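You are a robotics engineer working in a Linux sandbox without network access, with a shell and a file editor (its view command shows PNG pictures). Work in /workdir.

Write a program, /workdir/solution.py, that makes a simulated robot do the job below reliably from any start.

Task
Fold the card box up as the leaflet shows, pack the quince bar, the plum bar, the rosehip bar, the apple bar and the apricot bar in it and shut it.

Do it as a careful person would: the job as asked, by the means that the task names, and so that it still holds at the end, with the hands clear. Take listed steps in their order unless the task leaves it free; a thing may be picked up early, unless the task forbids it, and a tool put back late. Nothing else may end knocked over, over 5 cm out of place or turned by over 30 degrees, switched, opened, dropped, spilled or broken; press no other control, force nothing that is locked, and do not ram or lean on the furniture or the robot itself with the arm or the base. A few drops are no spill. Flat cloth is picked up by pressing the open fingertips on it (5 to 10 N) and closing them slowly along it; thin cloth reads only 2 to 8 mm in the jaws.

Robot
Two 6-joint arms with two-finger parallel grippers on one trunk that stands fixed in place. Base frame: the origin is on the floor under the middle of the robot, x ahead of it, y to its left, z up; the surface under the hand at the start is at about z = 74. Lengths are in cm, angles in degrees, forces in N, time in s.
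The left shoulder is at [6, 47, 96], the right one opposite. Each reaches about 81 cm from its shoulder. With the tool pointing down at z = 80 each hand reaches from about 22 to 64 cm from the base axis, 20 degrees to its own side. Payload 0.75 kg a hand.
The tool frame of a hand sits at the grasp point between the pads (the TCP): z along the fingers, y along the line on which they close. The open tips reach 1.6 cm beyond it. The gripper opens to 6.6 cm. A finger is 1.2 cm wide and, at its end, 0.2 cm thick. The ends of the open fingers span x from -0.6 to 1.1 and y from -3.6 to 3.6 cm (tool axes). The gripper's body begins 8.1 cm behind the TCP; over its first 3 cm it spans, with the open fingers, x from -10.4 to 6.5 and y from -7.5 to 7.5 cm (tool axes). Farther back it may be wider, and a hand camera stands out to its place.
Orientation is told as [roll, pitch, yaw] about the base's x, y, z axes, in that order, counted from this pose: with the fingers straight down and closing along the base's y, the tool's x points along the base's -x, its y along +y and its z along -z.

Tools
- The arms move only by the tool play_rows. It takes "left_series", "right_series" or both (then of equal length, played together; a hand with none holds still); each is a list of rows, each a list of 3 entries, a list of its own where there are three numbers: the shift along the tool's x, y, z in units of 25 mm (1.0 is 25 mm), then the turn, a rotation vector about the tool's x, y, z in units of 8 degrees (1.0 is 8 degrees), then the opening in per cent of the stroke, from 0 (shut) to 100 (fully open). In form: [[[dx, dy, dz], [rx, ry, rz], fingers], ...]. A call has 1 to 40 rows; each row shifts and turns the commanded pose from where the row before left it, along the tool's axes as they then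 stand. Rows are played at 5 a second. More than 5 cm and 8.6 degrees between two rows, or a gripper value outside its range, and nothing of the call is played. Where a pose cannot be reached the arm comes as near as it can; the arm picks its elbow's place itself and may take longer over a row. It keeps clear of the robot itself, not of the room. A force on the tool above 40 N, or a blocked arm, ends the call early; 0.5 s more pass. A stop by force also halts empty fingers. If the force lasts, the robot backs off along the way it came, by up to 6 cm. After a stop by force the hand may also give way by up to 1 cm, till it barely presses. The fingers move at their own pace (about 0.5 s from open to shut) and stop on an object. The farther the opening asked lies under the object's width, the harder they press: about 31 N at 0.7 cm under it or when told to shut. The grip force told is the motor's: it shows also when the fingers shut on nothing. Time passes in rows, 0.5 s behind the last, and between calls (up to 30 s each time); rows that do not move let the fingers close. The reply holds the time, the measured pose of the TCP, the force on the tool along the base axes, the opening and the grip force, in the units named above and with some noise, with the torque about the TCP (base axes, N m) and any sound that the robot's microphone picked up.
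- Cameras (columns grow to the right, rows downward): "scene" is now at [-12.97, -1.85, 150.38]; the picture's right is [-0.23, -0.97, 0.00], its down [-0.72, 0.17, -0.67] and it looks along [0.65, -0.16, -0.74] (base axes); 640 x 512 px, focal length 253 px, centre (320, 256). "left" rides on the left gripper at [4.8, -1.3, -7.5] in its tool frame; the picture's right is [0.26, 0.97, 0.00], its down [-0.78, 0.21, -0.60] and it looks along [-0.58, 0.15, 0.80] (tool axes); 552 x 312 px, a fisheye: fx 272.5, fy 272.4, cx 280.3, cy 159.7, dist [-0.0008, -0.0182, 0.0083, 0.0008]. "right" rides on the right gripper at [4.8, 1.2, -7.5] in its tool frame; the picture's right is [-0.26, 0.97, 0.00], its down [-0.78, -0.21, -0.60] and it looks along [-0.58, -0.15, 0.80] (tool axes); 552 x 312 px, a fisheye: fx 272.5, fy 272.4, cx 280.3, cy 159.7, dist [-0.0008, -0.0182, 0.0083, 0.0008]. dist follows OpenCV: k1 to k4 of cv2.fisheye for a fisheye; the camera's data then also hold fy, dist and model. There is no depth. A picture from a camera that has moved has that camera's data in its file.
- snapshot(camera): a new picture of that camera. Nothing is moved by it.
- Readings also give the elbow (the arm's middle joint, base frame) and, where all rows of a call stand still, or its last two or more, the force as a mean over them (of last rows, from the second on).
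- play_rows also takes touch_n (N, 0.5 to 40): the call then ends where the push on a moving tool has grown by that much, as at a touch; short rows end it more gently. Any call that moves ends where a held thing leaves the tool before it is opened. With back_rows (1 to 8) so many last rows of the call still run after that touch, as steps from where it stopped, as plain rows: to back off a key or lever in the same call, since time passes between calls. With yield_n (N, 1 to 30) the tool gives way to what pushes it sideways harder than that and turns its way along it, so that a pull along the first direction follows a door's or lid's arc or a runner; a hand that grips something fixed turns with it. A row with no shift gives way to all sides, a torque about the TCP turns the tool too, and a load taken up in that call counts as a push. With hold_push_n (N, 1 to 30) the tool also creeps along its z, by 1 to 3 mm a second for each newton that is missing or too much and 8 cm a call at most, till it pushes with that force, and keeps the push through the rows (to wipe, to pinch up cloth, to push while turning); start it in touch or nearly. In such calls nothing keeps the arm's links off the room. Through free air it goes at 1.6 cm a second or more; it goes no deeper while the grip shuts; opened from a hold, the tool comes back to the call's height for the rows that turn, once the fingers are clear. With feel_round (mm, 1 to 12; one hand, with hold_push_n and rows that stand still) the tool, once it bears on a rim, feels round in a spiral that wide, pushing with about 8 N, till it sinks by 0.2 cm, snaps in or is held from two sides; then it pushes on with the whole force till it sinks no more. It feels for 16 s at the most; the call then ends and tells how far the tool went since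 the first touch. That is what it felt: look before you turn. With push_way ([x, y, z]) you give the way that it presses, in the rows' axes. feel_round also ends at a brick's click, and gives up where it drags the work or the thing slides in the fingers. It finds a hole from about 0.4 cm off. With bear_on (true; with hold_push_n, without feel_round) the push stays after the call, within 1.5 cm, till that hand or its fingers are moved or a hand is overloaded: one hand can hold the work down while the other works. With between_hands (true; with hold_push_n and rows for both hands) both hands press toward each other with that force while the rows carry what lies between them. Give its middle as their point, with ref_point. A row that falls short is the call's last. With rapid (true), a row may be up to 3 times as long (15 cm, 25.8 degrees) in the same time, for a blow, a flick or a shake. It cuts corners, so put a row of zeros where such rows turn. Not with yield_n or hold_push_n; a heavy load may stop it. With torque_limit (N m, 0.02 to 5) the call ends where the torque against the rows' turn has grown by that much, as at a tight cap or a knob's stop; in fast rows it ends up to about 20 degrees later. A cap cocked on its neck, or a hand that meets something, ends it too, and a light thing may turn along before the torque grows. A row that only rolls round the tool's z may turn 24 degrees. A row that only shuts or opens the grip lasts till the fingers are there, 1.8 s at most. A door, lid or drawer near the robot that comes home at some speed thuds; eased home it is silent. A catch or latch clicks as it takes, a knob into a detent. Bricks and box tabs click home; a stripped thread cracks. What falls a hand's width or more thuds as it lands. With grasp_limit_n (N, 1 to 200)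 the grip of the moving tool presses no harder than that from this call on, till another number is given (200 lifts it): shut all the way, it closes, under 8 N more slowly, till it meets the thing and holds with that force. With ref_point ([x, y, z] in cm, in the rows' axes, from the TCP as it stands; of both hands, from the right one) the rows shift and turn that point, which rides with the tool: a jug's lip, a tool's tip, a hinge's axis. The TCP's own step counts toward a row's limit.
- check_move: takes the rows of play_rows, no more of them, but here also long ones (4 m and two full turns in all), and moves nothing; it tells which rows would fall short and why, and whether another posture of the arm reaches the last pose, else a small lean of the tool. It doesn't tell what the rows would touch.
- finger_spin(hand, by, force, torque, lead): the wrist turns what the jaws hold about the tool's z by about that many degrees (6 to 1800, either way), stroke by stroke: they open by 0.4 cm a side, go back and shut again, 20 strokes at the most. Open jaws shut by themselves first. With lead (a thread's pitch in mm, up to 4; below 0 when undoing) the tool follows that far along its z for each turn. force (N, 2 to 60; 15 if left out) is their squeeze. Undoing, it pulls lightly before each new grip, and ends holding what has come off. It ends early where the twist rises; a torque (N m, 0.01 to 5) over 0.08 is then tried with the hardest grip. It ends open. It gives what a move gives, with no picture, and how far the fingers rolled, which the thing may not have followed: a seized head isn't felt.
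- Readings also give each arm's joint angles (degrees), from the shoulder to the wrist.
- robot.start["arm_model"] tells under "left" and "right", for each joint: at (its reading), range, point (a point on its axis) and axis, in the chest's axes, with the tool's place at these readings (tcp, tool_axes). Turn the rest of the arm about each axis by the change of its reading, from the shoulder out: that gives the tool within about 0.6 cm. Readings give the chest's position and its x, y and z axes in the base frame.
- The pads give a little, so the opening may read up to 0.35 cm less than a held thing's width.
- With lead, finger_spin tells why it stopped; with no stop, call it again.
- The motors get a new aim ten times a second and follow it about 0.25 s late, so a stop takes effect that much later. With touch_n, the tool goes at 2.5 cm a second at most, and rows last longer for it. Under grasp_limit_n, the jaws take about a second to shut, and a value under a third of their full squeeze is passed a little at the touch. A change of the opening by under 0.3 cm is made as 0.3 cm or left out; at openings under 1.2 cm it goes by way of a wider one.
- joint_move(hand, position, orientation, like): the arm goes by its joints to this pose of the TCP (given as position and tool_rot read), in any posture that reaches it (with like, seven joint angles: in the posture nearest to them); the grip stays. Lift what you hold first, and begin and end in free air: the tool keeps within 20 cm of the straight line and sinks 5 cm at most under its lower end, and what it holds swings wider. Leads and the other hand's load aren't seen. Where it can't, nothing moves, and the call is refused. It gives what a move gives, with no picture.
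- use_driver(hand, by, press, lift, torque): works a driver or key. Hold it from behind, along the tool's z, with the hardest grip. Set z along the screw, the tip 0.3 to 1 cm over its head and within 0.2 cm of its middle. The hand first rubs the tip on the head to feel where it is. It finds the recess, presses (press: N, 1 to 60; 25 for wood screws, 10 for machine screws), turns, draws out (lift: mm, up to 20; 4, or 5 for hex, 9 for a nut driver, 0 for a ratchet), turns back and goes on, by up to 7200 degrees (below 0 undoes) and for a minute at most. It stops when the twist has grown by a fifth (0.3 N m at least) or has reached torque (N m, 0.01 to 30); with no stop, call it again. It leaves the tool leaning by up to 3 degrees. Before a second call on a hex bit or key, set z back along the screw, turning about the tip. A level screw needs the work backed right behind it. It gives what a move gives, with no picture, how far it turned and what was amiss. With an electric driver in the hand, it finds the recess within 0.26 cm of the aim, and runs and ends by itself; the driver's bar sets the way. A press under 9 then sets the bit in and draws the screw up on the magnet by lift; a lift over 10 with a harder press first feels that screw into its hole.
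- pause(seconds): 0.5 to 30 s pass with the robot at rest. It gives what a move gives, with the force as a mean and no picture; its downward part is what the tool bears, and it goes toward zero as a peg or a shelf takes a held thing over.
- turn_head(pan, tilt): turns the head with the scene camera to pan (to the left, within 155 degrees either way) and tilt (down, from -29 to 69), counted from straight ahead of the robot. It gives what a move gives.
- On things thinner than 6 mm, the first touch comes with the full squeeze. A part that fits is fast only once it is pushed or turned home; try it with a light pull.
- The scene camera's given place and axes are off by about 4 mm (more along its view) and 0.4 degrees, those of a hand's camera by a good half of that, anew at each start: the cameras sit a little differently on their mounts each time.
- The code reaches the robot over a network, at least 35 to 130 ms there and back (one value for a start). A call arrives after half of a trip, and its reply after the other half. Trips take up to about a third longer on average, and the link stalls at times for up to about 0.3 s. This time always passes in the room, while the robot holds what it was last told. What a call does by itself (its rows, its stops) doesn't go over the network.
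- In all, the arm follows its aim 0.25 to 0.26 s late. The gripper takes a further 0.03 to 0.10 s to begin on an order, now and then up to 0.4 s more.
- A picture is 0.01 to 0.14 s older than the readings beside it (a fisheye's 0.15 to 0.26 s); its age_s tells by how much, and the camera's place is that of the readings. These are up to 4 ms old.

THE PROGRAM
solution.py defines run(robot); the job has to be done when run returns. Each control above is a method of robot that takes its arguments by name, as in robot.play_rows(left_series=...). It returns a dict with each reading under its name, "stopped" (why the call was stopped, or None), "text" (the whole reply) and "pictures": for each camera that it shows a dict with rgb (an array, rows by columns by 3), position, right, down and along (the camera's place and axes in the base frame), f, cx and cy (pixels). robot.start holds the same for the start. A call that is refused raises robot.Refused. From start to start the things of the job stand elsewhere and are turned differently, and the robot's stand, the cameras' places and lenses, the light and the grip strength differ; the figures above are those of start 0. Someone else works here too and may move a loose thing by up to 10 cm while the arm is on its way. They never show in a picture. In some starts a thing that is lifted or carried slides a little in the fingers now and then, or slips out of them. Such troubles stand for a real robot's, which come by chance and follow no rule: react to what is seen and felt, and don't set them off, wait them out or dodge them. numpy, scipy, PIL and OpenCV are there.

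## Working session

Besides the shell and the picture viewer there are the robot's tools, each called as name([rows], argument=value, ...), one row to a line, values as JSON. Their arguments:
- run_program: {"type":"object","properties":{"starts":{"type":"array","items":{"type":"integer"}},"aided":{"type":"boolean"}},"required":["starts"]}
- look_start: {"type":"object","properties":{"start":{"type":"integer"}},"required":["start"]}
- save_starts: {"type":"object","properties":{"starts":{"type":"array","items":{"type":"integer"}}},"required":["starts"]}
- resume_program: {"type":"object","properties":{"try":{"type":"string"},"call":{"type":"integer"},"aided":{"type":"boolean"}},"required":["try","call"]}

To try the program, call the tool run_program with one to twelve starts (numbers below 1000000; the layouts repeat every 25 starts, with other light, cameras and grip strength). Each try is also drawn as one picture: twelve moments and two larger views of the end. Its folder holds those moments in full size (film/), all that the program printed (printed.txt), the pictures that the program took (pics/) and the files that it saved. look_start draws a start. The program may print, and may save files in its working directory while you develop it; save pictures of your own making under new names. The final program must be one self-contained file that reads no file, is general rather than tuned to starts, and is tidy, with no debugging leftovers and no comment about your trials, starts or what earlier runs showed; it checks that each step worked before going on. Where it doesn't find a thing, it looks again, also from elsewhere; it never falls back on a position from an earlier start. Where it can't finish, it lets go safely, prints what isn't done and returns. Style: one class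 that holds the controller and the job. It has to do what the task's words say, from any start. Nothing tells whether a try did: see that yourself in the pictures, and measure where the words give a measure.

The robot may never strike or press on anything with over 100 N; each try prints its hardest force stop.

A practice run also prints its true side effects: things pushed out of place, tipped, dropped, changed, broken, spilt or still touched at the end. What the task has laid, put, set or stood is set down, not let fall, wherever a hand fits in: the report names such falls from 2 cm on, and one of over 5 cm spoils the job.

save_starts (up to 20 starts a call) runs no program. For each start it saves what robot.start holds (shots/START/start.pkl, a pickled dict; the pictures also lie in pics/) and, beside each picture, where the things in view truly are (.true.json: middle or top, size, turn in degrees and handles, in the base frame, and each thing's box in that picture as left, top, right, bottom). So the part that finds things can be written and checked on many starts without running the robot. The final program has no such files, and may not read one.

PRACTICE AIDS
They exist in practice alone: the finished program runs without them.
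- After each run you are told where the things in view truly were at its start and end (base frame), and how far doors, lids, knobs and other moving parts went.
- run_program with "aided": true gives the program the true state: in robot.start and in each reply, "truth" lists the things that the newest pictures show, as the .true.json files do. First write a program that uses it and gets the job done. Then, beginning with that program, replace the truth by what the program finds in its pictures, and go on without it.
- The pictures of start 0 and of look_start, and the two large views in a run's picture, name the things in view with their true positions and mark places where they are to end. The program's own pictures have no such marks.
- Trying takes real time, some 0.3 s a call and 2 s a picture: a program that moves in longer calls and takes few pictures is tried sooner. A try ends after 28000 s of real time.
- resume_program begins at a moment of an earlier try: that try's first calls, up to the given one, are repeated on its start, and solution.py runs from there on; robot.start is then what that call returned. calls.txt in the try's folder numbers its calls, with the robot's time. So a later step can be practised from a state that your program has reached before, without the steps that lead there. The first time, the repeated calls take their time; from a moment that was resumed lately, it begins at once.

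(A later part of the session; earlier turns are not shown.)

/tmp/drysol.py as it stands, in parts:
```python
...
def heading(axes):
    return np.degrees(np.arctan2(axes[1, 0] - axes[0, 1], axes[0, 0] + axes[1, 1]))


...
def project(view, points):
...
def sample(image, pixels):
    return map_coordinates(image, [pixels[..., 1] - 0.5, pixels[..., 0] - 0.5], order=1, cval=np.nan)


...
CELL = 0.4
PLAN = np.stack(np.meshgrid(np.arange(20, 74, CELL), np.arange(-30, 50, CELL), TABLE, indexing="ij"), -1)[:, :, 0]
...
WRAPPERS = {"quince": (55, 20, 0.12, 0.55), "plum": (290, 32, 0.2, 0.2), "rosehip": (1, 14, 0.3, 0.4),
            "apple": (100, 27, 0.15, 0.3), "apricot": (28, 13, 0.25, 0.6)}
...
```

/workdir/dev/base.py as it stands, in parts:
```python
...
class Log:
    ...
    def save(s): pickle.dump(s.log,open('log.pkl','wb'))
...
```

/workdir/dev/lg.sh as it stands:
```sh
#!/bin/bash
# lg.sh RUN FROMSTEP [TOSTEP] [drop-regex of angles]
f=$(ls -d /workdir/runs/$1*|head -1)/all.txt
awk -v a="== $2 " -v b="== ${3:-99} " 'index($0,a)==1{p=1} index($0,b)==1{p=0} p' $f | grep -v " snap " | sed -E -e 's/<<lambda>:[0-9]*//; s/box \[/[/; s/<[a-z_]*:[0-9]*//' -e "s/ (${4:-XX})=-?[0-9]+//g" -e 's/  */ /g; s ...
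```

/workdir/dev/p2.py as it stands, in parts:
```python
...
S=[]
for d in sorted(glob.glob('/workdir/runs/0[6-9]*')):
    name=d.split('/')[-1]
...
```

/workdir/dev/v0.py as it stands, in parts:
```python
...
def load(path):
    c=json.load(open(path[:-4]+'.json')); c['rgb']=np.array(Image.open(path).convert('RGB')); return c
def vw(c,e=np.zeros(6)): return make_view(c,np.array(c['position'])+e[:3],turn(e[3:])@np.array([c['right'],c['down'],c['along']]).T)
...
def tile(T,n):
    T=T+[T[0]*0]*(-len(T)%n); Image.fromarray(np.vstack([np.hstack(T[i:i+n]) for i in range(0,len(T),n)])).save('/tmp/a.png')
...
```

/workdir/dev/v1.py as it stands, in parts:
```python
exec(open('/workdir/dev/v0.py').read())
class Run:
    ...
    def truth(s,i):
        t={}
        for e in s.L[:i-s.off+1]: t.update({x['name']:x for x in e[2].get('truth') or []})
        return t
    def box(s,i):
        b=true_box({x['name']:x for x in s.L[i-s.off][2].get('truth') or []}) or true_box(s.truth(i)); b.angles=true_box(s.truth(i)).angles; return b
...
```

run_program(starts=[321,322,323,324,326,327], aided=true)

```text
start 321: the program ran to its end; ended at 977 s after 492 calls; force stops 0; side effects: none; picture: runs/084_start321/film.png
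truly, at the start (base frame, cm): card box middle [34.4, -29.2, 74.1], turned 177.0 degrees; quince bar middle [44.0, 4.7, 74.9], turned -88.0 degrees; card box inside top [34.4, -29.3, 74.3], turned 177.0 degrees; plum bar middle [47.9, 18.7, 74.9], turned 41.0 degrees; rosehip bar middle [58.5, 10.3, 74.9], turned 101.0 degrees; apple bar middle [32.4, 7.6, 74.9], turned -46.0 degrees; apricot bar middle [52.7, 2.4, 74.9], turned -154.0 degrees; card box wall top middle [35.2, -15.1, 74.1], turned to 0.0 degrees (shut 90.0, open 0.0); card box inner wall middle [35.3, -12.7, 74.1], turned to 0.0 degrees (shut 90.0, open 0.0); card box front wall middle [35.1, -17.5, 74.1], turned to -0.0 degrees (shut 90.0, open 0.0); card box right front ear middle [23.9, -16.7, 74.1], turned to 0.0 degrees (shut 90.0, open 0.0); card box left front ear middle [46.3, -17.9, 74.1], turned to 0.0 degrees (shut 90.0, open 0.0); card box right side middle [23.2, -28.6, 74.1], turned to 0.0 degrees (shut 90.0, open 0.0); card box left side middle [45.6, -29.8, 74.1], turned to 0.0 degrees (shut 90.0, open 0.0); card box back wall middle [33.8, -40.9, 74.1], turned to -0.0 degrees (shut 90.0, open 0.0); card box right back ear middle [22.6, -40.2, 74.1], turned to 0.0 degrees (shut 90.0, open 0.0)
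truly, at the end (base frame, cm): card box middle [36.9, -7.4, 74.1], turned 173.0 degrees; quince bar middle [36.7, -8.1, 75.2], turned 173.0 degrees; card box inside top [36.8, -7.6, 74.3], turned 173.0 degrees; rosehip bar middle [41.6, -14.0, 75.2], turned 165.0 degrees; apple bar middle [31.0, -12.7, 75.2], turned 180.0 degrees; card box back wall middle [35.7, -17.0, 76.2], turned to 90.4 degrees (shut 90.0, open 0.0); card box left back ear middle [42.5, -17.5, 76.2], turned to 89.8 degrees (shut 90.0, open 0.0); card box right back ear middle [29.0, -15.8, 76.2], turned to 89.8 degrees (shut 90.0, open 0.0); card box lid middle [36.8, -7.9, 77.9], turned to 91.8 degrees (shut 90.0, open 0.0); leaflet middle [71.9, -38.9, 87.3], turned -83.0 degrees; card box wall top middle [38.0, 1.9, 78.3], turned to 81.5 degrees (shut 90.0, open 0.0); card box left lid wing middle [45.5, -8.7, 76.3], turned to 87.3 degrees (shut 90.0, open 0.0); iron ring weight middle [32.0, 73.2, 75.3], turned -90.0 degrees; card box right lid wing middle [28.1, -6.6, 76.3], turned to 87.3 degrees (shut 90.0, open 0.0); card box front wall middle [38.0, 2.2, 76.2], turned to 89.3 degrees (shut 90.0, open 0.0); card box left side middle [46.0, -8.5, 76.2], turned to 89.2 degrees (shut 90.0, open 0.0)
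truly, parts that move: card box wall top turns from 90 (shut) to 0 (open) degrees: 0 at the start, 0 to 97.9 on the way, 81.5 at the end; card box inner wall turns from 90 (shut) to 0 (open) degrees: 0 at the start, 0 to 109.2 on the way, 97.4 at the end; card box front wall turns from 90 (shut) to 0 (open) degrees: -0 at the start, -15.1 to 90.9 on the way, 89.3 at the end; card box right front ear turns from 90 (shut) to 0 (open) degrees: 0 at the start, -32.4 to 150.9 on the way, 89.5 at the end; card box left front ear turns from 90 (shut) to 0 (open) degrees: 0 at the start, -17.9 to 152.3 on the way, 89.5 at the end; card box right side turns from 90 (shut) to 0 (open) degrees: 0 at the start, 0 to 149.1 on the way, 89 at the end; card box left side turns from 90 (shut) to 0 (open) degrees: 0 at the start, 0 to 143.7 on the way, 89.2 at the end; card box back wall turns from 90 (shut) to 0 (open) degrees: -0 at the start, -1.9 to 90.6 on the way, 90.4 at the end
The box is folded, packed and shut.
end 492 R=89 L=89 RF=90 LF=90 RB=90 LB=90 F=89 T=82 I=97 B=90 Lid=92 RW=87 LW=87 Fl=100 | R80/80 L79/77 LF88/87 LB88/88 RF88/89 RB88/88 RW74/74 Fl82/80 Fl102/100 LW66/68 worst sight [0.27 0.38 0.42] 1863s

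start 322: the program ran to its end; ended at 206 s after 116 calls; force stops 0; side effects: none; picture: runs/084_start322/film.png
truly, at the start (base frame, cm): card box middle [35.5, -32.3, 74.1], turned -167.0 degrees; quince bar middle [28.3, 12.5, 74.9], turned -140.0 degrees; card box inside top [35.5, -32.5, 74.3], turned -167.0 degrees; plum bar middle [50.6, -7.3, 74.9], turned -82.0 degrees; rosehip bar middle [38.3, -3.8, 74.9], turned -166.0 degrees; apple bar middle [38.0, 11.4, 74.9], turned 152.0 degrees; apricot bar middle [51.3, 9.3, 74.9], turned -53.0 degrees; card box left side middle [46.4, -29.8, 74.1], turned to 0.0 degrees (shut 90.0, open 0.0); card box front wall middle [32.8, -20.9, 74.1], turned to -0.0 degrees (shut 90.0, open 0.0); card box right side middle [24.5, -34.9, 74.1], turned to 0.0 degrees (shut 90.0, open 0.0); card box back wall middle [38.1, -43.7, 74.1], turned to -0.0 degrees (shut 90.0, open 0.0); card box wall top middle [32.2, -18.6, 74.1], turned to 0.0 degrees (shut 90.0, open 0.0); card box inner wall middle [31.7, -16.3, 74.1], turned to 0.0 degrees (shut 90.0, open 0.0); card box left front ear middle [43.7, -18.2, 74.1], turned to 0.0 degrees (shut 90.0, open 0.0); card box left back ear middle [49.0, -41.1, 74.1], turned to 0.0 degrees (shut 90.0, open 0.0); card box right front ear middle [21.9, -23.3, 74.1], turned to 0.0 degrees (shut 90.0, open 0.0)
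truly, at the end (base frame, cm): card box middle [35.5, -32.3, 74.1], turned -167.0 degrees; quince bar middle [34.6, 19.1, 74.9], turned -90.0 degrees; card box inside top [35.5, -32.5, 74.3], turned -167.0 degrees; plum bar middle [32.7, 27.1, 74.9], turned -95.0 degrees; rosehip bar middle [53.5, 24.6, 74.9], turned -180.0 degrees; apple bar middle [45.7, 17.8, 74.9], turned 0.0 degrees; apricot bar middle [41.8, 26.5, 74.9], turned -178.0 degrees; card box back wall middle [38.1, -43.7, 74.1], turned to -0.0 degrees (shut 90.0, open 0.0); card box right back ear middle [27.2, -46.2, 74.1], turned to 0.0 degrees (shut 90.0, open 0.0); card box right side middle [24.5, -34.9, 74.1], turned to 0.0 degrees (shut 90.0, open 0.0); card box lid middle [40.7, -54.7, 74.1], turned to 0.0 degrees (shut 90.0, open 0.0); card box right lid wing middle [30.8, -57.3, 74.1], turned to 0.0 degrees (shut 90.0, open 0.0); card box left back ear middle [49.0, -41.1, 74.1], turned to 0.0 degrees (shut 90.0, open 0.0); card box left side middle [46.4, -29.8, 74.1], turned to 0.0 degrees (shut 90.0, open 0.0); card box left lid wing middle [50.8, -52.6, 74.1], turned to 0.0 degrees (shut 90.0, open 0.0); card box front wall middle [32.8, -20.9, 74.1], turned to -0.0 degrees (shut 90.0, open 0.0)
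truly, parts that move: card box left side turns from 90 (shut) to 0 (open) degrees: 0 at the start, 0 to 0 on the way, 0 at the end; card box front wall turns from 90 (shut) to 0 (open) degrees: -0 at the start, -0 to -0 on the way, -0 at the end; card box right side turns from 90 (shut) to 0 (open) degrees: 0 at the start, 0 to 0 on the way, 0 at the end; card box back wall turns from 90 (shut) to 0 (open) degrees: -0 at the start, -0 to -0 on the way, -0 at the end; card box wall top turns from 90 (shut) to 0 (open) degrees: 0 at the start, 0 to 0 on the way, 0 at the end; card box inner wall turns from 90 (shut) to 0 (open) degrees: 0 at the start, 0 to 0 on the way, 0 at the end; card box left front ear turns from 90 (shut) to 0 (open) degrees: 0 at the start, 0 to 0 on the way, 0 at the end; card box left back ear turns from 90 (shut) to 0 (open) degrees: 0 at the start, 0 to 0 on the way, 0 at the end
112 Trouble with the step 'clear the work area': there is no free place for a bar.
113 Trouble with the step 'clear the work area': there is no free place for a bar.
114 Trouble with the step 'clear the work area': there is no free place for a bar.
115 Trouble with the step 'clear the work area': there is no free place for a bar.
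116 Trouble with the step 'clear the work area': there is no free place for a bar.
Not done: clear the work area, fold the near side, fold the far side, fold the far front ear, fold the far back ear, fold the near front ear, fold the near back ear, lock the front wall, fold the near wing, fold the flap, crease the flap, fold the far wing, raise the lid, pack the bars, shut the box.
end 116  | worst sight [0.02 0.04 0.06] 197s

start 323: the program ran to its end; ended at 1017 s after 503 calls; force stops 0; side effects: none; picture: runs/084_start323/film.png
truly, at the start (base frame, cm): card box middle [49.5, -25.8, 74.1], turned 144.0 degrees; quince bar middle [49.4, 11.2, 74.9], turned -139.0 degrees; card box inside top [49.4, -26.0, 74.3], turned 144.0 degrees; plum bar middle [38.5, 5.1, 74.9], turned 168.0 degrees; rosehip bar middle [40.2, 12.5, 74.9], turned 92.0 degrees; apple bar middle [31.5, 20.0, 74.9], turned 152.0 degrees; apricot bar middle [54.7, -1.6, 74.9], turned -72.0 degrees; card box right side middle [40.5, -19.2, 74.1], turned to 0.0 degrees (shut 90.0, open 0.0); card box right back ear middle [33.6, -28.6, 74.1], turned to 0.0 degrees (shut 90.0, open 0.0); card box right front ear middle [47.6, -9.6, 74.1], turned to 0.0 degrees (shut 90.0, open 0.0); card box back wall middle [42.6, -35.3, 74.1], turned to -0.0 degrees (shut 90.0, open 0.0); card box right lid wing middle [27.5, -38.4, 74.1], turned to 0.0 degrees (shut 90.0, open 0.0); card box front wall middle [56.5, -16.4, 74.1], turned to -0.0 degrees (shut 90.0, open 0.0); card box wall top middle [57.9, -14.5, 74.1], turned to 0.0 degrees (shut 90.0, open 0.0); card box inner wall middle [59.3, -12.6, 74.1], turned to 0.0 degrees (shut 90.0, open 0.0); card box lid middle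 [35.9, -44.3, 74.1], turned to 0.0 degrees (shut 90.0, open 0.0)
truly, at the end (base frame, cm): card box middle [35.8, -7.4, 74.1], turned 173.0 degrees; quince bar middle [31.3, -3.0, 75.2], turned 179.0 degrees; card box inside top [35.8, -7.6, 74.3], turned 173.0 degrees; apricot bar middle [36.4, -8.6, 75.2], turned 174.0 degrees; card box back wall middle [34.6, -17.0, 76.2], turned to 90.5 degrees (shut 90.0, open 0.0); card box lid middle [35.7, -7.9, 77.9], turned to 91.7 degrees (shut 90.0, open 0.0); card box wall top middle [37.0, 1.8, 78.3], turned to 78.5 degrees (shut 90.0, open 0.0); card box left lid wing middle [44.5, -8.8, 76.3], turned to 87.3 degrees (shut 90.0, open 0.0); card box right lid wing middle [27.0, -6.6, 76.3], turned to 87.3 degrees (shut 90.0, open 0.0); card box left side middle [44.9, -8.6, 76.2], turned to 89.2 degrees (shut 90.0, open 0.0); card box right side middle [26.7, -6.3, 76.2], turned to 89.2 degrees (shut 90.0, open 0.0); card box front wall middle [37.0, 2.2, 76.2], turned to 89.4 degrees (shut 90.0, open 0.0); card box inner wall middle [36.9, 1.5, 76.4], turned to 100.3 degrees (shut 90.0, open 0.0)
truly, parts that move: card box right side turns from 90 (shut) to 0 (open) degrees: 0 at the start, 0 to 147.9 on the way, 89.2 at the end; card box right back ear turns from 90 (shut) to 0 (open) degrees: 0 at the start, -27.9 to 151.8 on the way, 89.9 at the end; card box right front ear turns from 90 (shut) to 0 (open) degrees: 0 at the start, -27.8 to 151.1 on the way, 89.5 at the end; card box back wall turns from 90 (shut) to 0 (open) degrees: -0 at the start, -2.5 to 90.6 on the way, 90.5 at the end; card box right lid wing turns from 90 (shut) to 0 (open) degrees: 0 at the start, 0 to 126.8 on the way, 87.3 at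 the end; card box front wall turns from 90 (shut) to 0 (open) degrees: -0 at the start, -16.5 to 90.8 on the way, 89.4 at the end; card box wall top turns from 90 (shut) to 0 (open) degrees: 0 at the start, -0.3 to 95.5 on the way, 78.5 at the end; card box inner wall turns from 90 (shut) to 0 (open) degrees: 0 at the start, 0 to 111.1 on the way, 100.3 at the end
The box is folded, packed and shut.
end 503 R=89 L=89 RF=90 LF=90 RB=90 LB=90 F=89 T=78 I=100 B=90 Lid=92 RW=87 LW=87 Fl=100 | R81/80 L79/78 LF88/87 LB88/88 RF88/89 RB88/88 RW75/74 Fl82/80 Fl101/99 LW67/68 worst sight [0.27 0.34 0.47] 1982s

start 324: the program ran to its end; ended at 966 s after 496 calls; force stops 0; side effects: none; picture: runs/084_start324/film.png
truly, at the start (base frame, cm): card box middle [37.8, -30.1, 74.1], turned 170.0 degrees; quince bar middle [36.8, 18.4, 74.9], turned 127.0 degrees; card box inside top [37.8, -30.2, 74.3], turned 170.0 degrees; plum bar middle [39.2, 9.2, 74.9], turned -72.0 degrees; rosehip bar middle [29.9, -1.6, 74.9], turned 168.0 degrees; apple bar middle [49.5, -1.2, 74.9], turned -62.0 degrees; apricot bar middle [54.2, 13.3, 74.9], turned 15.0 degrees; card box front wall middle [39.8, -18.5, 74.1], turned to -0.0 degrees (shut 90.0, open 0.0); card box wall top middle [40.2, -16.1, 74.1], turned to 0.0 degrees (shut 90.0, open 0.0); card box right front ear middle [28.8, -16.5, 74.1], turned to 0.0 degrees (shut 90.0, open 0.0); card box right side middle [26.8, -28.2, 74.1], turned to 0.0 degrees (shut 90.0, open 0.0); card box inner wall middle [40.6, -13.8, 74.1], turned to 0.0 degrees (shut 90.0, open 0.0); card box left front ear middle [50.8, -20.2, 74.1], turned to 0.0 degrees (shut 90.0, open 0.0); card box left side middle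 [48.9, -31.9, 74.1], turned to 0.0 degrees (shut 90.0, open 0.0); card box back wall middle [35.9, -41.6, 74.1], turned to -0.0 degrees (shut 90.0, open 0.0); card box right back ear middle [24.9, -39.7, 74.1], turned to 0.0 degrees (shut 90.0, open 0.0)
truly, at the end (base frame, cm): card box middle [36.9, -6.8, 74.1], turned 173.0 degrees; card box inside top [36.9, -7.0, 74.3], turned 173.0 degrees; apple bar middle [36.8, -7.1, 75.2], turned 173.0 degrees; card box back wall middle [35.7, -16.4, 76.2], turned to 90.4 degrees (shut 90.0, open 0.0); card box lid middle [36.9, -7.3, 77.9], turned to 91.8 degrees (shut 90.0, open 0.0); card box wall top middle [38.1, 2.5, 78.3], turned to 80.8 degrees (shut 90.0, open 0.0); iron ring weight middle [32.0, 73.2, 75.3], turned -90.0 degrees; card box front wall middle [38.2, 2.8, 76.2], turned to 89.4 degrees (shut 90.0, open 0.0); card box left lid wing middle [45.6, -8.2, 76.3], turned to 87.3 degrees (shut 90.0, open 0.0); card box right lid wing middle [28.2, -5.9, 76.3], turned to 87.3 degrees (shut 90.0, open 0.0); card box left side middle [46.0, -8.0, 76.2], turned to 89.2 degrees (shut 90.0, open 0.0); card box inner wall middle [38.1, 2.1, 76.3], turned to 98.0 degrees (shut 90.0, open 0.0); card box right side middle [27.8, -5.6, 76.2], turned to 89.3 degrees (shut 90.0, open 0.0)
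truly, parts that move: card box front wall turns from 90 (shut) to 0 (open) degrees: -0 at the start, -16.3 to 91 on the way, 89.4 at the end; card box wall top turns from 90 (shut) to 0 (open) degrees: 0 at the start, 0 to 97.4 on the way, 80.8 at the end; card box right front ear turns from 90 (shut) to 0 (open) degrees: 0 at the start, -40.5 to 152.1 on the way, 89.5 at the end; card box right side turns from 90 (shut) to 0 (open) degrees: 0 at the start, 0 to 149.5 on the way, 89.3 at the end; card box inner wall turns from 90 (shut) to 0 (open) degrees: 0 at the start, 0 to 110.4 on the way, 98 at the end; card box left front ear turns from 90 (shut) to 0 (open) degrees: 0 at the start, -17.4 to 152.1 on the way, 89.5 at the end; card box left side turns from 90 (shut) to 0 (open) degrees: 0 at the start, 0 to 143.6 on the way, 89.2 at the end; card box back wall turns from 90 (shut) to 0 (open) degrees: -0 at the start, -1.1 to 90.6 on the way, 90.4 at the end
The box is folded, packed and shut.
end 496 R=89 L=89 RF=90 LF=90 RB=90 LB=90 F=89 T=81 I=98 B=90 Lid=92 RW=87 LW=87 Fl=101 | R84/83 L78/76 LF88/88 LB88/88 RF88/88 RB88/88 RW74/74 Fl81/80 Fl102/100 LW66/67 worst sight [0.37 0.2  0.36] 1950s

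start 326: the program ran to its end; ended at 1005 s after 512 calls; force stops 0; side effects: none; picture: runs/084_start326/film.png
truly, at the start (base frame, cm): card box middle [40.8, -24.2, 74.1], turned 167.0 degrees; quince bar middle [53.3, 12.7, 74.9], turned -96.0 degrees; card box inside top [40.8, -24.4, 74.3], turned 167.0 degrees; plum bar middle [31.0, 18.9, 74.9], turned 151.0 degrees; rosehip bar middle [28.3, -2.9, 74.9], turned -118.0 degrees; apple bar middle [48.0, 3.4, 74.9], turned 11.0 degrees; apricot bar middle [58.2, 3.3, 74.9], turned 17.0 degrees; card box right side middle [29.9, -21.6, 74.1], turned to 0.0 degrees (shut 90.0, open 0.0); card box right back ear middle [27.3, -33.0, 74.1], turned to 0.0 degrees (shut 90.0, open 0.0); card box back wall middle [38.1, -35.6, 74.1], turned to -0.0 degrees (shut 90.0, open 0.0); card box right front ear middle [32.7, -10.1, 74.1], turned to 0.0 degrees (shut 90.0, open 0.0); card box front wall middle [43.5, -12.8, 74.1], turned to -0.0 degrees (shut 90.0, open 0.0); card box wall top middle [44.1, -10.5, 74.1], turned to 0.0 degrees (shut 90.0, open 0.0); card box left side middle [51.7, -26.8, 74.1], turned to 0.0 degrees (shut 90.0, open 0.0); card box inner wall middle [44.6, -8.2, 74.1], turned to 0.0 degrees (shut 90.0, open 0.0); card box left back ear middle [49.0, -38.1, 74.1], turned to 0.0 degrees (shut 90.0, open 0.0)
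truly, at the end (base frame, cm): card box inside top [35.0, -6.8, 74.3], turned 173.0 degrees; apricot bar middle [34.7, -7.6, 75.2], turned 172.0 degrees; card box back wall middle [33.8, -16.2, 76.2], turned to 90.3 degrees (shut 90.0, open 0.0); card box lid middle [35.0, -7.1, 77.9], turned to 91.9 degrees (shut 90.0, open 0.0); card box wall top middle [36.2, 2.6, 78.3], turned to 81.9 degrees (shut 90.0, open 0.0); iron ring weight middle [32.0, 73.2, 75.3], turned -90.0 degrees; card box left side middle [44.1, -7.8, 76.2], turned to 89.2 degrees (shut 90.0, open 0.0); card box right lid wing middle [26.3, -5.8, 76.3], turned to 87.3 degrees (shut 90.0, open 0.0); card box front wall middle [36.2, 2.9, 76.2], turned to 89.3 degrees (shut 90.0, open 0.0); card box right side middle [25.9, -5.5, 76.2], turned to 89.2 degrees (shut 90.0, open 0.0); card box inner wall middle [36.1, 2.2, 76.3], turned to 97.0 degrees (shut 90.0, open 0.0)
truly, parts that move: card box right side turns from 90 (shut) to 0 (open) degrees: 0 at the start, 0 to 148.1 on the way, 89.2 at the end; card box right back ear turns from 90 (shut) to 0 (open) degrees: 0 at the start, -28.6 to 153 on the way, 89.7 at the end; card box back wall turns from 90 (shut) to 0 (open) degrees: -0 at the start, -2.1 to 90.6 on the way, 90.3 at the end; card box right front ear turns from 90 (shut) to 0 (open) degrees: 0 at the start, -28 to 152.2 on the way, 89.5 at the end; card box front wall turns from 90 (shut) to 0 (open) degrees: -0 at the start, -16.6 to 90.9 on the way, 89.3 at the end; card box wall top turns from 90 (shut) to 0 (open) degrees: 0 at the start, 0 to 96.7 on the way, 81.9 at the end; card box left side turns from 90 (shut) to 0 (open) degrees: 0 at the start, 0 to 144.1 on the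 way, 89.2 at the end; card box inner wall turns from 90 (shut) to 0 (open) degrees: 0 at the start, 0 to 109.3 on the way, 97 at the end
77 Trouble with the step 'clear the work area': a bar slipped from the fingers.
The box is folded, packed and shut.
end 512 R=89 L=89 RF=90 LF=90 RB=90 LB=90 F=89 T=82 I=97 B=90 Lid=92 RW=87 LW=87 Fl=100 | R79/78 L79/78 LF88/88 LB88/88 RF88/88 RB88/88 RW74/74 Fl82/80 Fl102/100 LW66/67 worst sight [0.2  0.29 0.27] 1951s

start 327: the program ran to its end; ended at 965 s after 491 calls; force stops 0; side effects: none; picture: runs/084_start327/film.png
truly, at the start (base frame, cm): card box middle [32.4, -22.5, 74.1], turned 163.0 degrees; quince bar middle [29.0, 3.3, 74.9], turned -178.0 degrees; card box inside top [32.4, -22.7, 74.3], turned 163.0 degrees; plum bar middle [27.8, 18.1, 74.9], turned -25.0 degrees; rosehip bar middle [46.7, 4.6, 74.9], turned -100.0 degrees; apple bar middle [36.5, 15.4, 74.9], turned -121.0 degrees; apricot bar middle [50.1, 11.2, 74.9], turned 90.0 degrees; card box right front ear middle [25.2, -7.9, 74.1], turned to 0.0 degrees (shut 90.0, open 0.0); card box right side middle [21.7, -19.2, 74.1], turned to 0.0 degrees (shut 90.0, open 0.0); card box front wall middle [35.8, -11.3, 74.1], turned to -0.0 degrees (shut 90.0, open 0.0); card box wall top middle [36.5, -9.0, 74.1], turned to 0.0 degrees (shut 90.0, open 0.0); card box inner wall middle [37.2, -6.7, 74.1], turned to 0.0 degrees (shut 90.0, open 0.0); card box right back ear middle [18.3, -30.4, 74.1], turned to 0.0 degrees (shut 90.0, open 0.0); card box left front ear middle [46.6, -14.4, 74.1], turned to 0.0 degrees (shut 90.0, open 0.0); card box back wall middle [29.0, -33.7, 74.1], turned to -0.0 degrees (shut 90.0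, open 0.0); card box left side middle [43.2, -25.7, 74.1], turned to 0.0 degrees (shut 90.0, open 0.0)
truly, at the end (base frame, cm): card box middle [35.2, -6.7, 74.1], turned 173.0 degrees; card box inside top [35.2, -6.9, 74.3], turned 173.0 degrees; plum bar middle [29.1, -11.7, 75.2], turned -1.0 degrees; rosehip bar middle [34.9, -7.5, 75.2], turned 173.0 degrees; apricot bar middle [39.9, -13.1, 75.2], turned -12.0 degrees; card box back wall middle [34.0, -16.3, 76.2], turned to 90.5 degrees (shut 90.0, open 0.0); card box left back ear middle [40.8, -16.8, 76.2], turned to 89.9 degrees (shut 90.0, open 0.0); card box right back ear middle [27.3, -15.2, 76.2], turned to 89.9 degrees (shut 90.0, open 0.0); leaflet middle [64.7, -28.9, 87.3], turned -91.0 degrees; card box lid middle [35.1, -7.2, 77.9], turned to 91.8 degrees (shut 90.0, open 0.0); card box wall top middle [36.3, 2.5, 78.3], turned to 80.4 degrees (shut 90.0, open 0.0); card box left lid wing middle [43.9, -8.0, 76.3], turned to 87.3 degrees (shut 90.0, open 0.0); card box right lid wing middle [26.4, -5.9, 76.3], turned to 87.3 degrees (shut 90.0, open 0.0); card box left side middle [44.3, -7.8, 76.2], turned to 89.3 degrees (shut 90.0, open 0.0); card box front wall middle [36.3, 2.9, 76.2], turned to 89.4 degrees (shut 90.0, open 0.0); card box right side middle [26.1, -5.6, 76.2], turned to 89.3 degrees (shut 90.0, open 0.0)
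truly, parts that move: card box right front ear turns from 90 (shut) to 0 (open) degrees: 0 at the start, -37.4 to 150.2 on the way, 89.5 at the end; card box right side turns from 90 (shut) to 0 (open) degrees: 0 at the start, 0 to 148.8 on the way, 89.3 at the end; card box front wall turns from 90 (shut) to 0 (open) degrees: -0 at the start, -17.3 to 91.2 on the way, 89.4 at the end; card box wall top turns from 90 (shut) to 0 (open) degrees: 0 at the start, -0.1 to 97.4 on the way, 80.4 at the end; card box inner wall turns from 90 (shut) to 0 (open) degrees: 0 at the start, 0 to 108.4 on the way, 98.5 at the end; card box right back ear turns from 90 (shut) to 0 (open) degrees: 0 at the start, -37.3 to 151.8 on the way, 89.9 at the end; card box left front ear turns from 90 (shut) to 0 (open) degrees: 0 at the start, -18.4 to 152.2 on the way, 89.5 at the end; card box back wall turns from 90 (shut) to 0 (open) degrees: -0 at the start, -1.1 to 90.6 on the way, 90.5 at the end
The box is folded, packed and shut.
end 491 R=89 L=89 RF=90 LF=90 RB=90 LB=90 F=89 T=80 I=98 B=90 Lid=92 RW=87 LW=87 Fl=102 | R80/79 L76/76 LF88/88 LB88/88 RF88/89 RB88/88 RW73/73 Fl81/80 Fl102/101 LW66/67 worst sight [0.12 0.36 0.38] 1889s
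```

```bash
cd /workdir && python3 dev/p1.py | tail -5; dev/lg.sh 084_start322 1 2 | grep -E "pick:.* l e|pick:.* r e|CHECK" | cut -c1-70 | awk 'NR%3==0' | head; ls runs/084_start322/pics/*scene.png | tail -12 | tr '\n' ' '; python3 - <<'E'
from PIL import Image, ImageDraw
import glob
fs=sorted(glob.glob('/workdir/runs/084_start322/pics/*scene.png'))[3:-4]
W=Image.new('RGB',(4*460,2*360))
for i,f in enumerate(fs[:8]):
    im=Image.open(f).crop((130,220,360,400)).resize((460,360),Image.LANCZOS); ImageDraw.Draw(im).text((4,4),f[-14:],fill=(255,0,0)); W.paste(im,((i%4)*460,(i//4)*360))
W.save('/tmp/m.png')
E
```

```text
084_start321 [-3.7,-5.6 y-0] [3.7,-5.5 y-0] [-3.5,4.5 y-0] [3.6,4.0 y-0] moved[-1.4 -0.2] moved[ 1.8 -0.5] moved[-1.5 -0.3] moved[ 2.3 -0.7] [-0.1,-0.6 y-0]
084_start323 [-3.3,-5.5 y-0] [3.9,-5.3 y-0] [-3.2,4.1 y1] [3.8,3.9 y-0] moved[-1.9 -0.4] moved[ 2.1 -0.5] moved[ 1.9 -0.6] moved[-1.7 -0.6] [0.7,-1.1 y1]
084_start324 [-3.7,-4.8 y-0] [3.6,-5.1 y-0] [-3.7,4.5 y-0] [3.3,4.6 y-0] moved[ 1.9 -0.6] moved[-1.6 -0.2] moved[ 2.4 -0.4] moved[-1.7 -0.3] [-0.1,-0.3 y-0]
084_start326 [-3.8,-5.2 y0] [3.7,-5.1 y0] [-3.5,4.2 y0] [3.5,4.0 y0] moved[-1.6 -0.3] moved[-1.7 -0.3] moved[ 2.1 -0.7] moved[ 1.8 -0.4] [-0.2,-1.0 y-1]
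084_start327 [-3.6,-5.3 y-0] [3.5,-5.3 y-0] [-3.6,4.3 y-0] [3.4,4.1 y-0] moved[ 2.3 -0.5] moved[-1.8 -0.2] moved[-1.6 -0.1] moved[ 2.1 -0.5] [-0.2,-0.7 y-0]
57 pick:915 l e[0.1 -0.1 0.1] F[-2 4 3] w5.6/5 [35.5 -32.3 0. ] [0 0 1
69 pick:915 l e[0.4 0.1 0.2] F[-4 6 2] w4.3/7 [35.5 -32.3 0. ] [0 0 13
81 pick:915 l e[0.2 0.1 0.3] F[-4 4 3] w4.4/10 [35.5 -32.3 0. ] [0 0 1
93 pick:915 l e[0.2 -0.5 0.2] F[0 0 1] w4.2/6 [35.5 -32.3 0. ] [0 0 13
105 pick:915 l e[0.2 -0.1 0.1] F[-4 4 3] w5.7/5 [35.5 -32.3 0. ] [0 0 
 CHECK there is no free place for a bar
runs/084_start322/pics/006_scene.png runs/084_start322/pics/064_scene.png runs/084_start322/pics/065_scene.png runs/084_start322/pics/080_scene.png runs/084_start322/pics/095_scene.png runs/084_start322/pics/109_scene.png runs/084_start322/pics/123_scene.png runs/084_start322/pics/137_scene.png runs/084_start322/pics/138_scene.png runs/084_start322/pics/139_scene.png runs/084_start322/pics/140_scene.png runs/084_start322/pics/141_scene.png 
```

View /tmp/m.png

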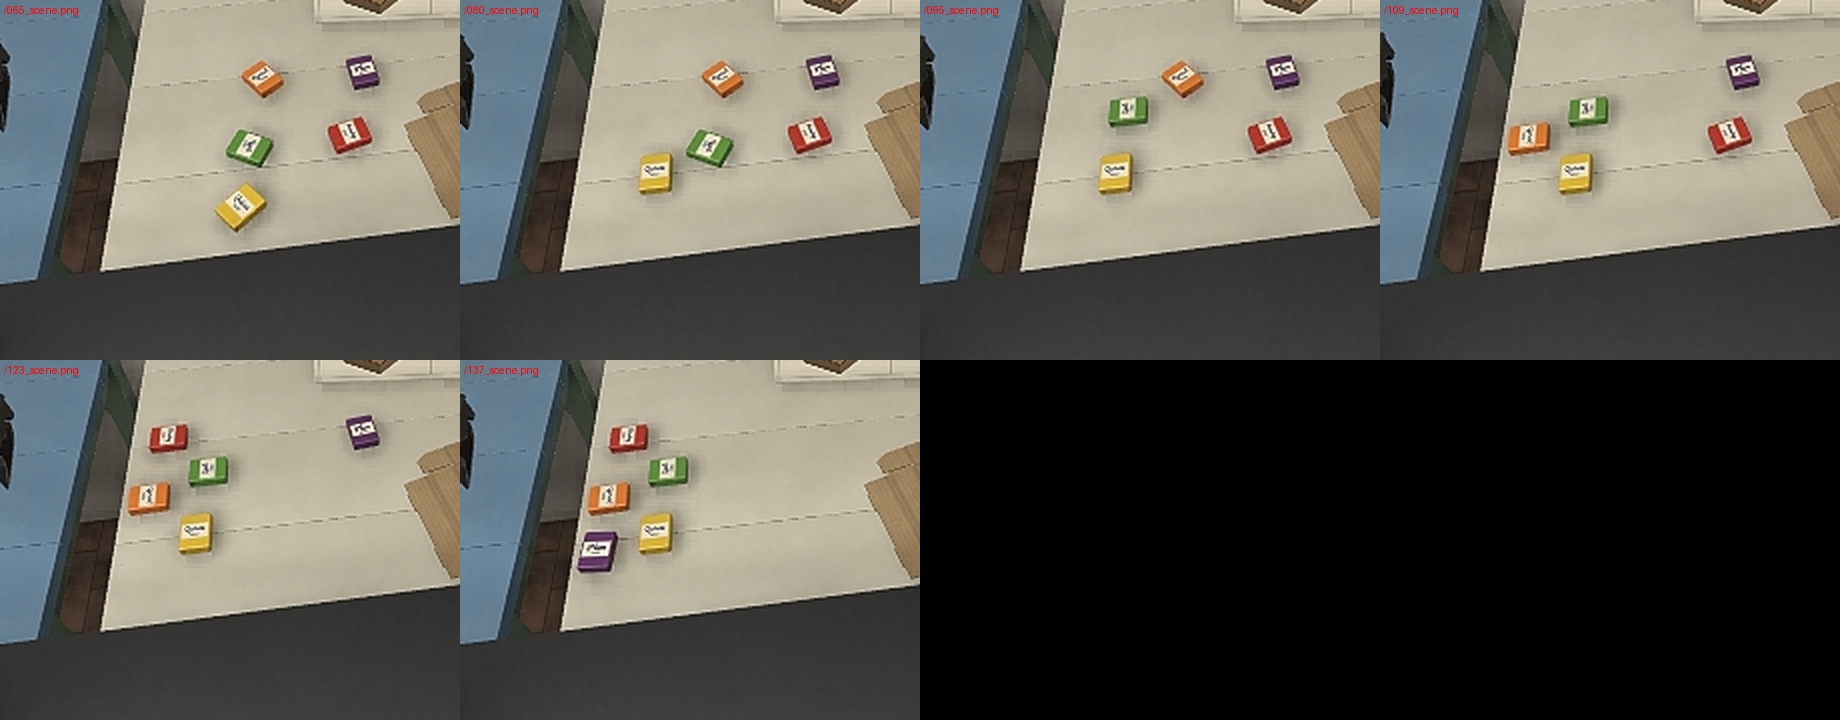

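```bash
cd /workdir && sed -n 1,40p dev/dry2.py; cat > dev/p4.py <<'E'
exec(open('/workdir/dev/v1.py').read())
for d in sorted(glob.glob('/workdir/runs/08[4-9]*')):
    name=d.split('/')[-1]
    try: r=Run(name)
    except Exception: continue
    if 15 not in r.states: continue
    i=r.states[15][0]; b=r.box(i); t=r.truth(i)
    print(name,*sorted('[%.1f,%.1f y%.0f]'%(*(b.axes.T@(np.array(t[k+' bar']['centre'])-b.origin))[:2],(t[k+' bar']['yaw']-heading(b.axes)+90)%180-90) for k in WRAPPERS))
E
python3 dev/p4.py; dev/lg.sh 084_start324 14 15 'R|L|RF|LF|RB|LB|F|T|I|B|Lid|RW|LW|Fl' | grep make_room
cat > dev/masks.py <<'E'
exec(open('/workdir/dev/v0.py').read())
M={}
for d in sorted(glob.glob('/workdir/runs/0[6-9]*')):
    n=int(d.split('start')[1])%25; fs=sorted(f for f in glob.glob(d+'/pics/*_scene.png') if '/000_' not in f)
    if len(fs)<3: continue
    for f in fs[:3]+fs[3::6]+fs[-1:]:
        v=vw(load(f)); px=project(v,PLAN); M.setdefault(n,[]).append((sample(v.pale,px)>.4)&(sample(v.tint,px)<.17))
M={n:cv2.medianBlur((np.mean(m,0)>.12).astype(np.uint8),5)>0 for n,m in M.items()}; pickle.dump(M,open('/tmp/masks.pkl','wb')); print(sorted(M))
T=[cv2.putText(cv2.resize(np.dstack([M[n][::-1,::-1]*200]*3).astype(np.uint8),None,fx=1.5,fy=1.5),str(n),(5,20),0,.6,(255,0,0),2) for n in sorted(M)]
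for t in T: t[:,int((50-17)/CELL*1.5)]=(0,0,255); t[int((74-53)/CELL*1.5)]=(0,0,255); t[int((74-27)/CELL*1.5)]=(0,0,255)
tile(T,5)
E
python3 dev/masks.py
```

```text
"""dry2.py START...: ideal robot, ideal sight; warns on reach and clearance"""
import sys,json,io,contextlib,traceback,glob,os
src=''.join(open(f).read() for f in sorted(glob.glob('/workdir/src/*.py'))); open('/tmp/drysol.py','w').write(src)
exec(open('/workdir/dev/v0.py').read()); exec(compile(src,'/tmp/drysol.py','exec'))
def spheres(p,R,w,a,q):
    S=np.array([(0,y*(w/2+o),z,r) for y in(-1,1) for o,z,r in((.3,.8,.7),(.7,-2,1.4),(1.2,-5,2.3))]+[(0,y,-8.7,2.3) for y in(-6,-3,0,3,6)]+[(-6,0,-11.8,3),(-9.3,0,-11.8,3),(4.5,0,-8.3,2.3),(0,0,-12,3.5),(0,0,-16,3.5),(0,0,-20,3.5)])
    P=p+S[:,:3]@R.T; rot,sh=np.eye(3),np.zeros(3)
    for i in range(2):
        pt=rot@a.points[i]+sh; rot=rot@turn(a.axes[i]*(q[i]-a.q0[i])); sh=pt-rot@a.points[i]
    el=rot@a.points[2]+sh; wr=p-20*R[:,2]
    return np.vstack([P,[wr+(el-wr)*t for t in(.2,.4,.6,.8)]]),np.r_[S[:,3],3,3,3,3]
class Fake:
    class Refused(Exception): pass
    def __init__(s,n):
        s.start=pickle.load(open(f'/workdir/shots/{n}/start.pkl','rb')); s.t={}; s.n=n; s.rows=0; s.calls=0
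        for c in ('scene','left','right'): s.t.update({x['name']:x for x in json.load(open(f'/workdir/shots/{n}/pics/000_{c}.true.json'))['things']})
        s.st={k:v for k,v in s.start.items() if k!='pictures'}; s.q={h:np.array(s.st[h+'_joint angles'])[JOINTS] for h in HANDS}
    def play_rows(s,**kw):
        T={}; s.calls+=1; s.rows+=max(len(v) for k,v in kw.items() if 'series' in k)
        for h in HANDS:
            p=np.array(s.st[h+'_position']);R=Rotation.from_euler('xyz',s.st[h+'_tool_rot'],degrees=True).as_matrix()@TOOL_DOWN; a=s.j.arms[h]
            T[h]=[spheres(*true_pose(a,s.q[h]),s.st[h+'_gripper_width'],a,s.q[h]+a.errors[:6])]
            for r in kw.get(h+'_series',[]):
                p=p+R@np.array(r[0])*2.5; R=R@turn(np.array(r[1])*8); q=inverse(a,p,R,s.q[h])
                if norm(r[0])>1.955 or norm(r[1])>1.06: s.warn('clipped '+h,0)
                if q is not None:
                    if abs(q-s.q[h]).max()>25: s.warn('jump '+h,-abs(q-s.q[h]).max())
                    s.q[h]=q
                s.st[h+'_gripper_width']=max(s.j.held(h),r[2]*.066); T[h].append(spheres(*true_pose(a,s.q[h]),r[2]*.066,a,s.q[h]+a.errors[:6]))
                if stretch(a,p,R)>58: s.warn('far '+h,58-stretch(a,p,R))
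                m=np.minimum(s.q[h]-a.limits[:,0],a.limits[:,1]-s.q[h])
                if m.min()<8: s.warn('limit %s %d'%(h,m.argmin()+1),m.min())
                if s.q[h][4]<10: s.warn('q5 '+h,s.q[h][4])
            s.st[h+'_position']=list(p); s.st[h+'_tool_rot']=list(Rotation.from_matrix(R@TOOL_DOWN).as_euler('xyz',degrees=True)); s.st[h+'_joint angles']=list(np.insert(s.q[h],2,0))
        for i in range(max(map(len,T.values()))):
            (P,r),(Q,t)=[T[h][min(i,len(T[h])-1)] for h in T]; d=(np.linalg.norm(P[:,None]-Q,axis=2)-r[:,None]-t).min()
            if d<1: s.warn('hands',d)
            for h,(P,r) in (('left',(P,r)),('right',(Q,t))):
                d=(np.hypot(np.maximum(P[:,0]-18,0),np.maximum(P[:,2]-83,0))-r).min()
                if d<1.5: s.warn('deck '+h,d)
084_start321 [-0.1,-0.6 y-0] [-4.9,4.3 y4] [-5.3,-5.9 y7] [5.5,-5.9 y-8] [5.9,3.3 y-11]
084_start323 [-5.0,-6.0 y9] [-5.1,3.7 y7] [0.7,-1.1 y1] [5.8,-6.0 y-11] [5.8,3.4 y-9]
084_start324 [-0.1,-0.3 y-0] [-5.3,4.2 y6] [-5.4,-5.0 y5] [5.5,-5.6 y-7] [5.7,4.1 y-8]
084_start326 [-0.2,-1.0 y-1] [-5.2,3.9 y7] [-5.4,-5.5 y6] [5.5,-5.5 y-6] [5.6,3.3 y-10]
084_start327 [-0.2,-0.7 y-0] [-5.2,4.1 y6] [-5.4,-5.6 y6] [5.5,-5.8 y-5] [5.6,3.5 y-9]
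444 make_room:979 l e[-0.3 0.2 -0. ] F[-6 9 2] w0.0/0 [34.8 -0.9 0. ] [0 0 -6]
445 make_room:980 l e[-0. -0. 0.] F[-5 9 4] w5.1/0 [34.8 -0.9 0. ] [0 0 -6]
446 make_room:981 l e[-0. -0.1 0. ] F[0 0 2] w4.2/0 [34.8 -0.9 0. ] [0 0 -6]
447 make_room:982 l e[-0.2 -0. -0.3] F[1 0 -6] w4.2/0 [34.8 -0.9 0. ] [0 0 -6]
448 make_room:979 l e[-0.1 -0. 0. ] F[8 -11 -4] w2.3/0 [34.8 -0.9 0. ] [0 0 -6]
449 make_room:980 l e[0.2 0. 0. ] F[-6 6 6] w5.1/0 [34.8 -0.9 0. ] [0 0 -6]
450 make_room:981 l e[0.3 0. -0.1] F[0 -1 3] w4.2/0 [34.8 -0.9 0. ] [0 0 -6]
451 make_room:982 l e[0.1 0. -0.1] F[0 1 -6] w4.2/0 [34.8 -0.9 0. ] [0 0 -6]
[0, 1, 2, 3, 4, 5, 6, 7, 8, 9, 10, 11, 12, 13, 14, 15, 16, 17, 18, 19, 20, 21, 22, 23, 24]
```

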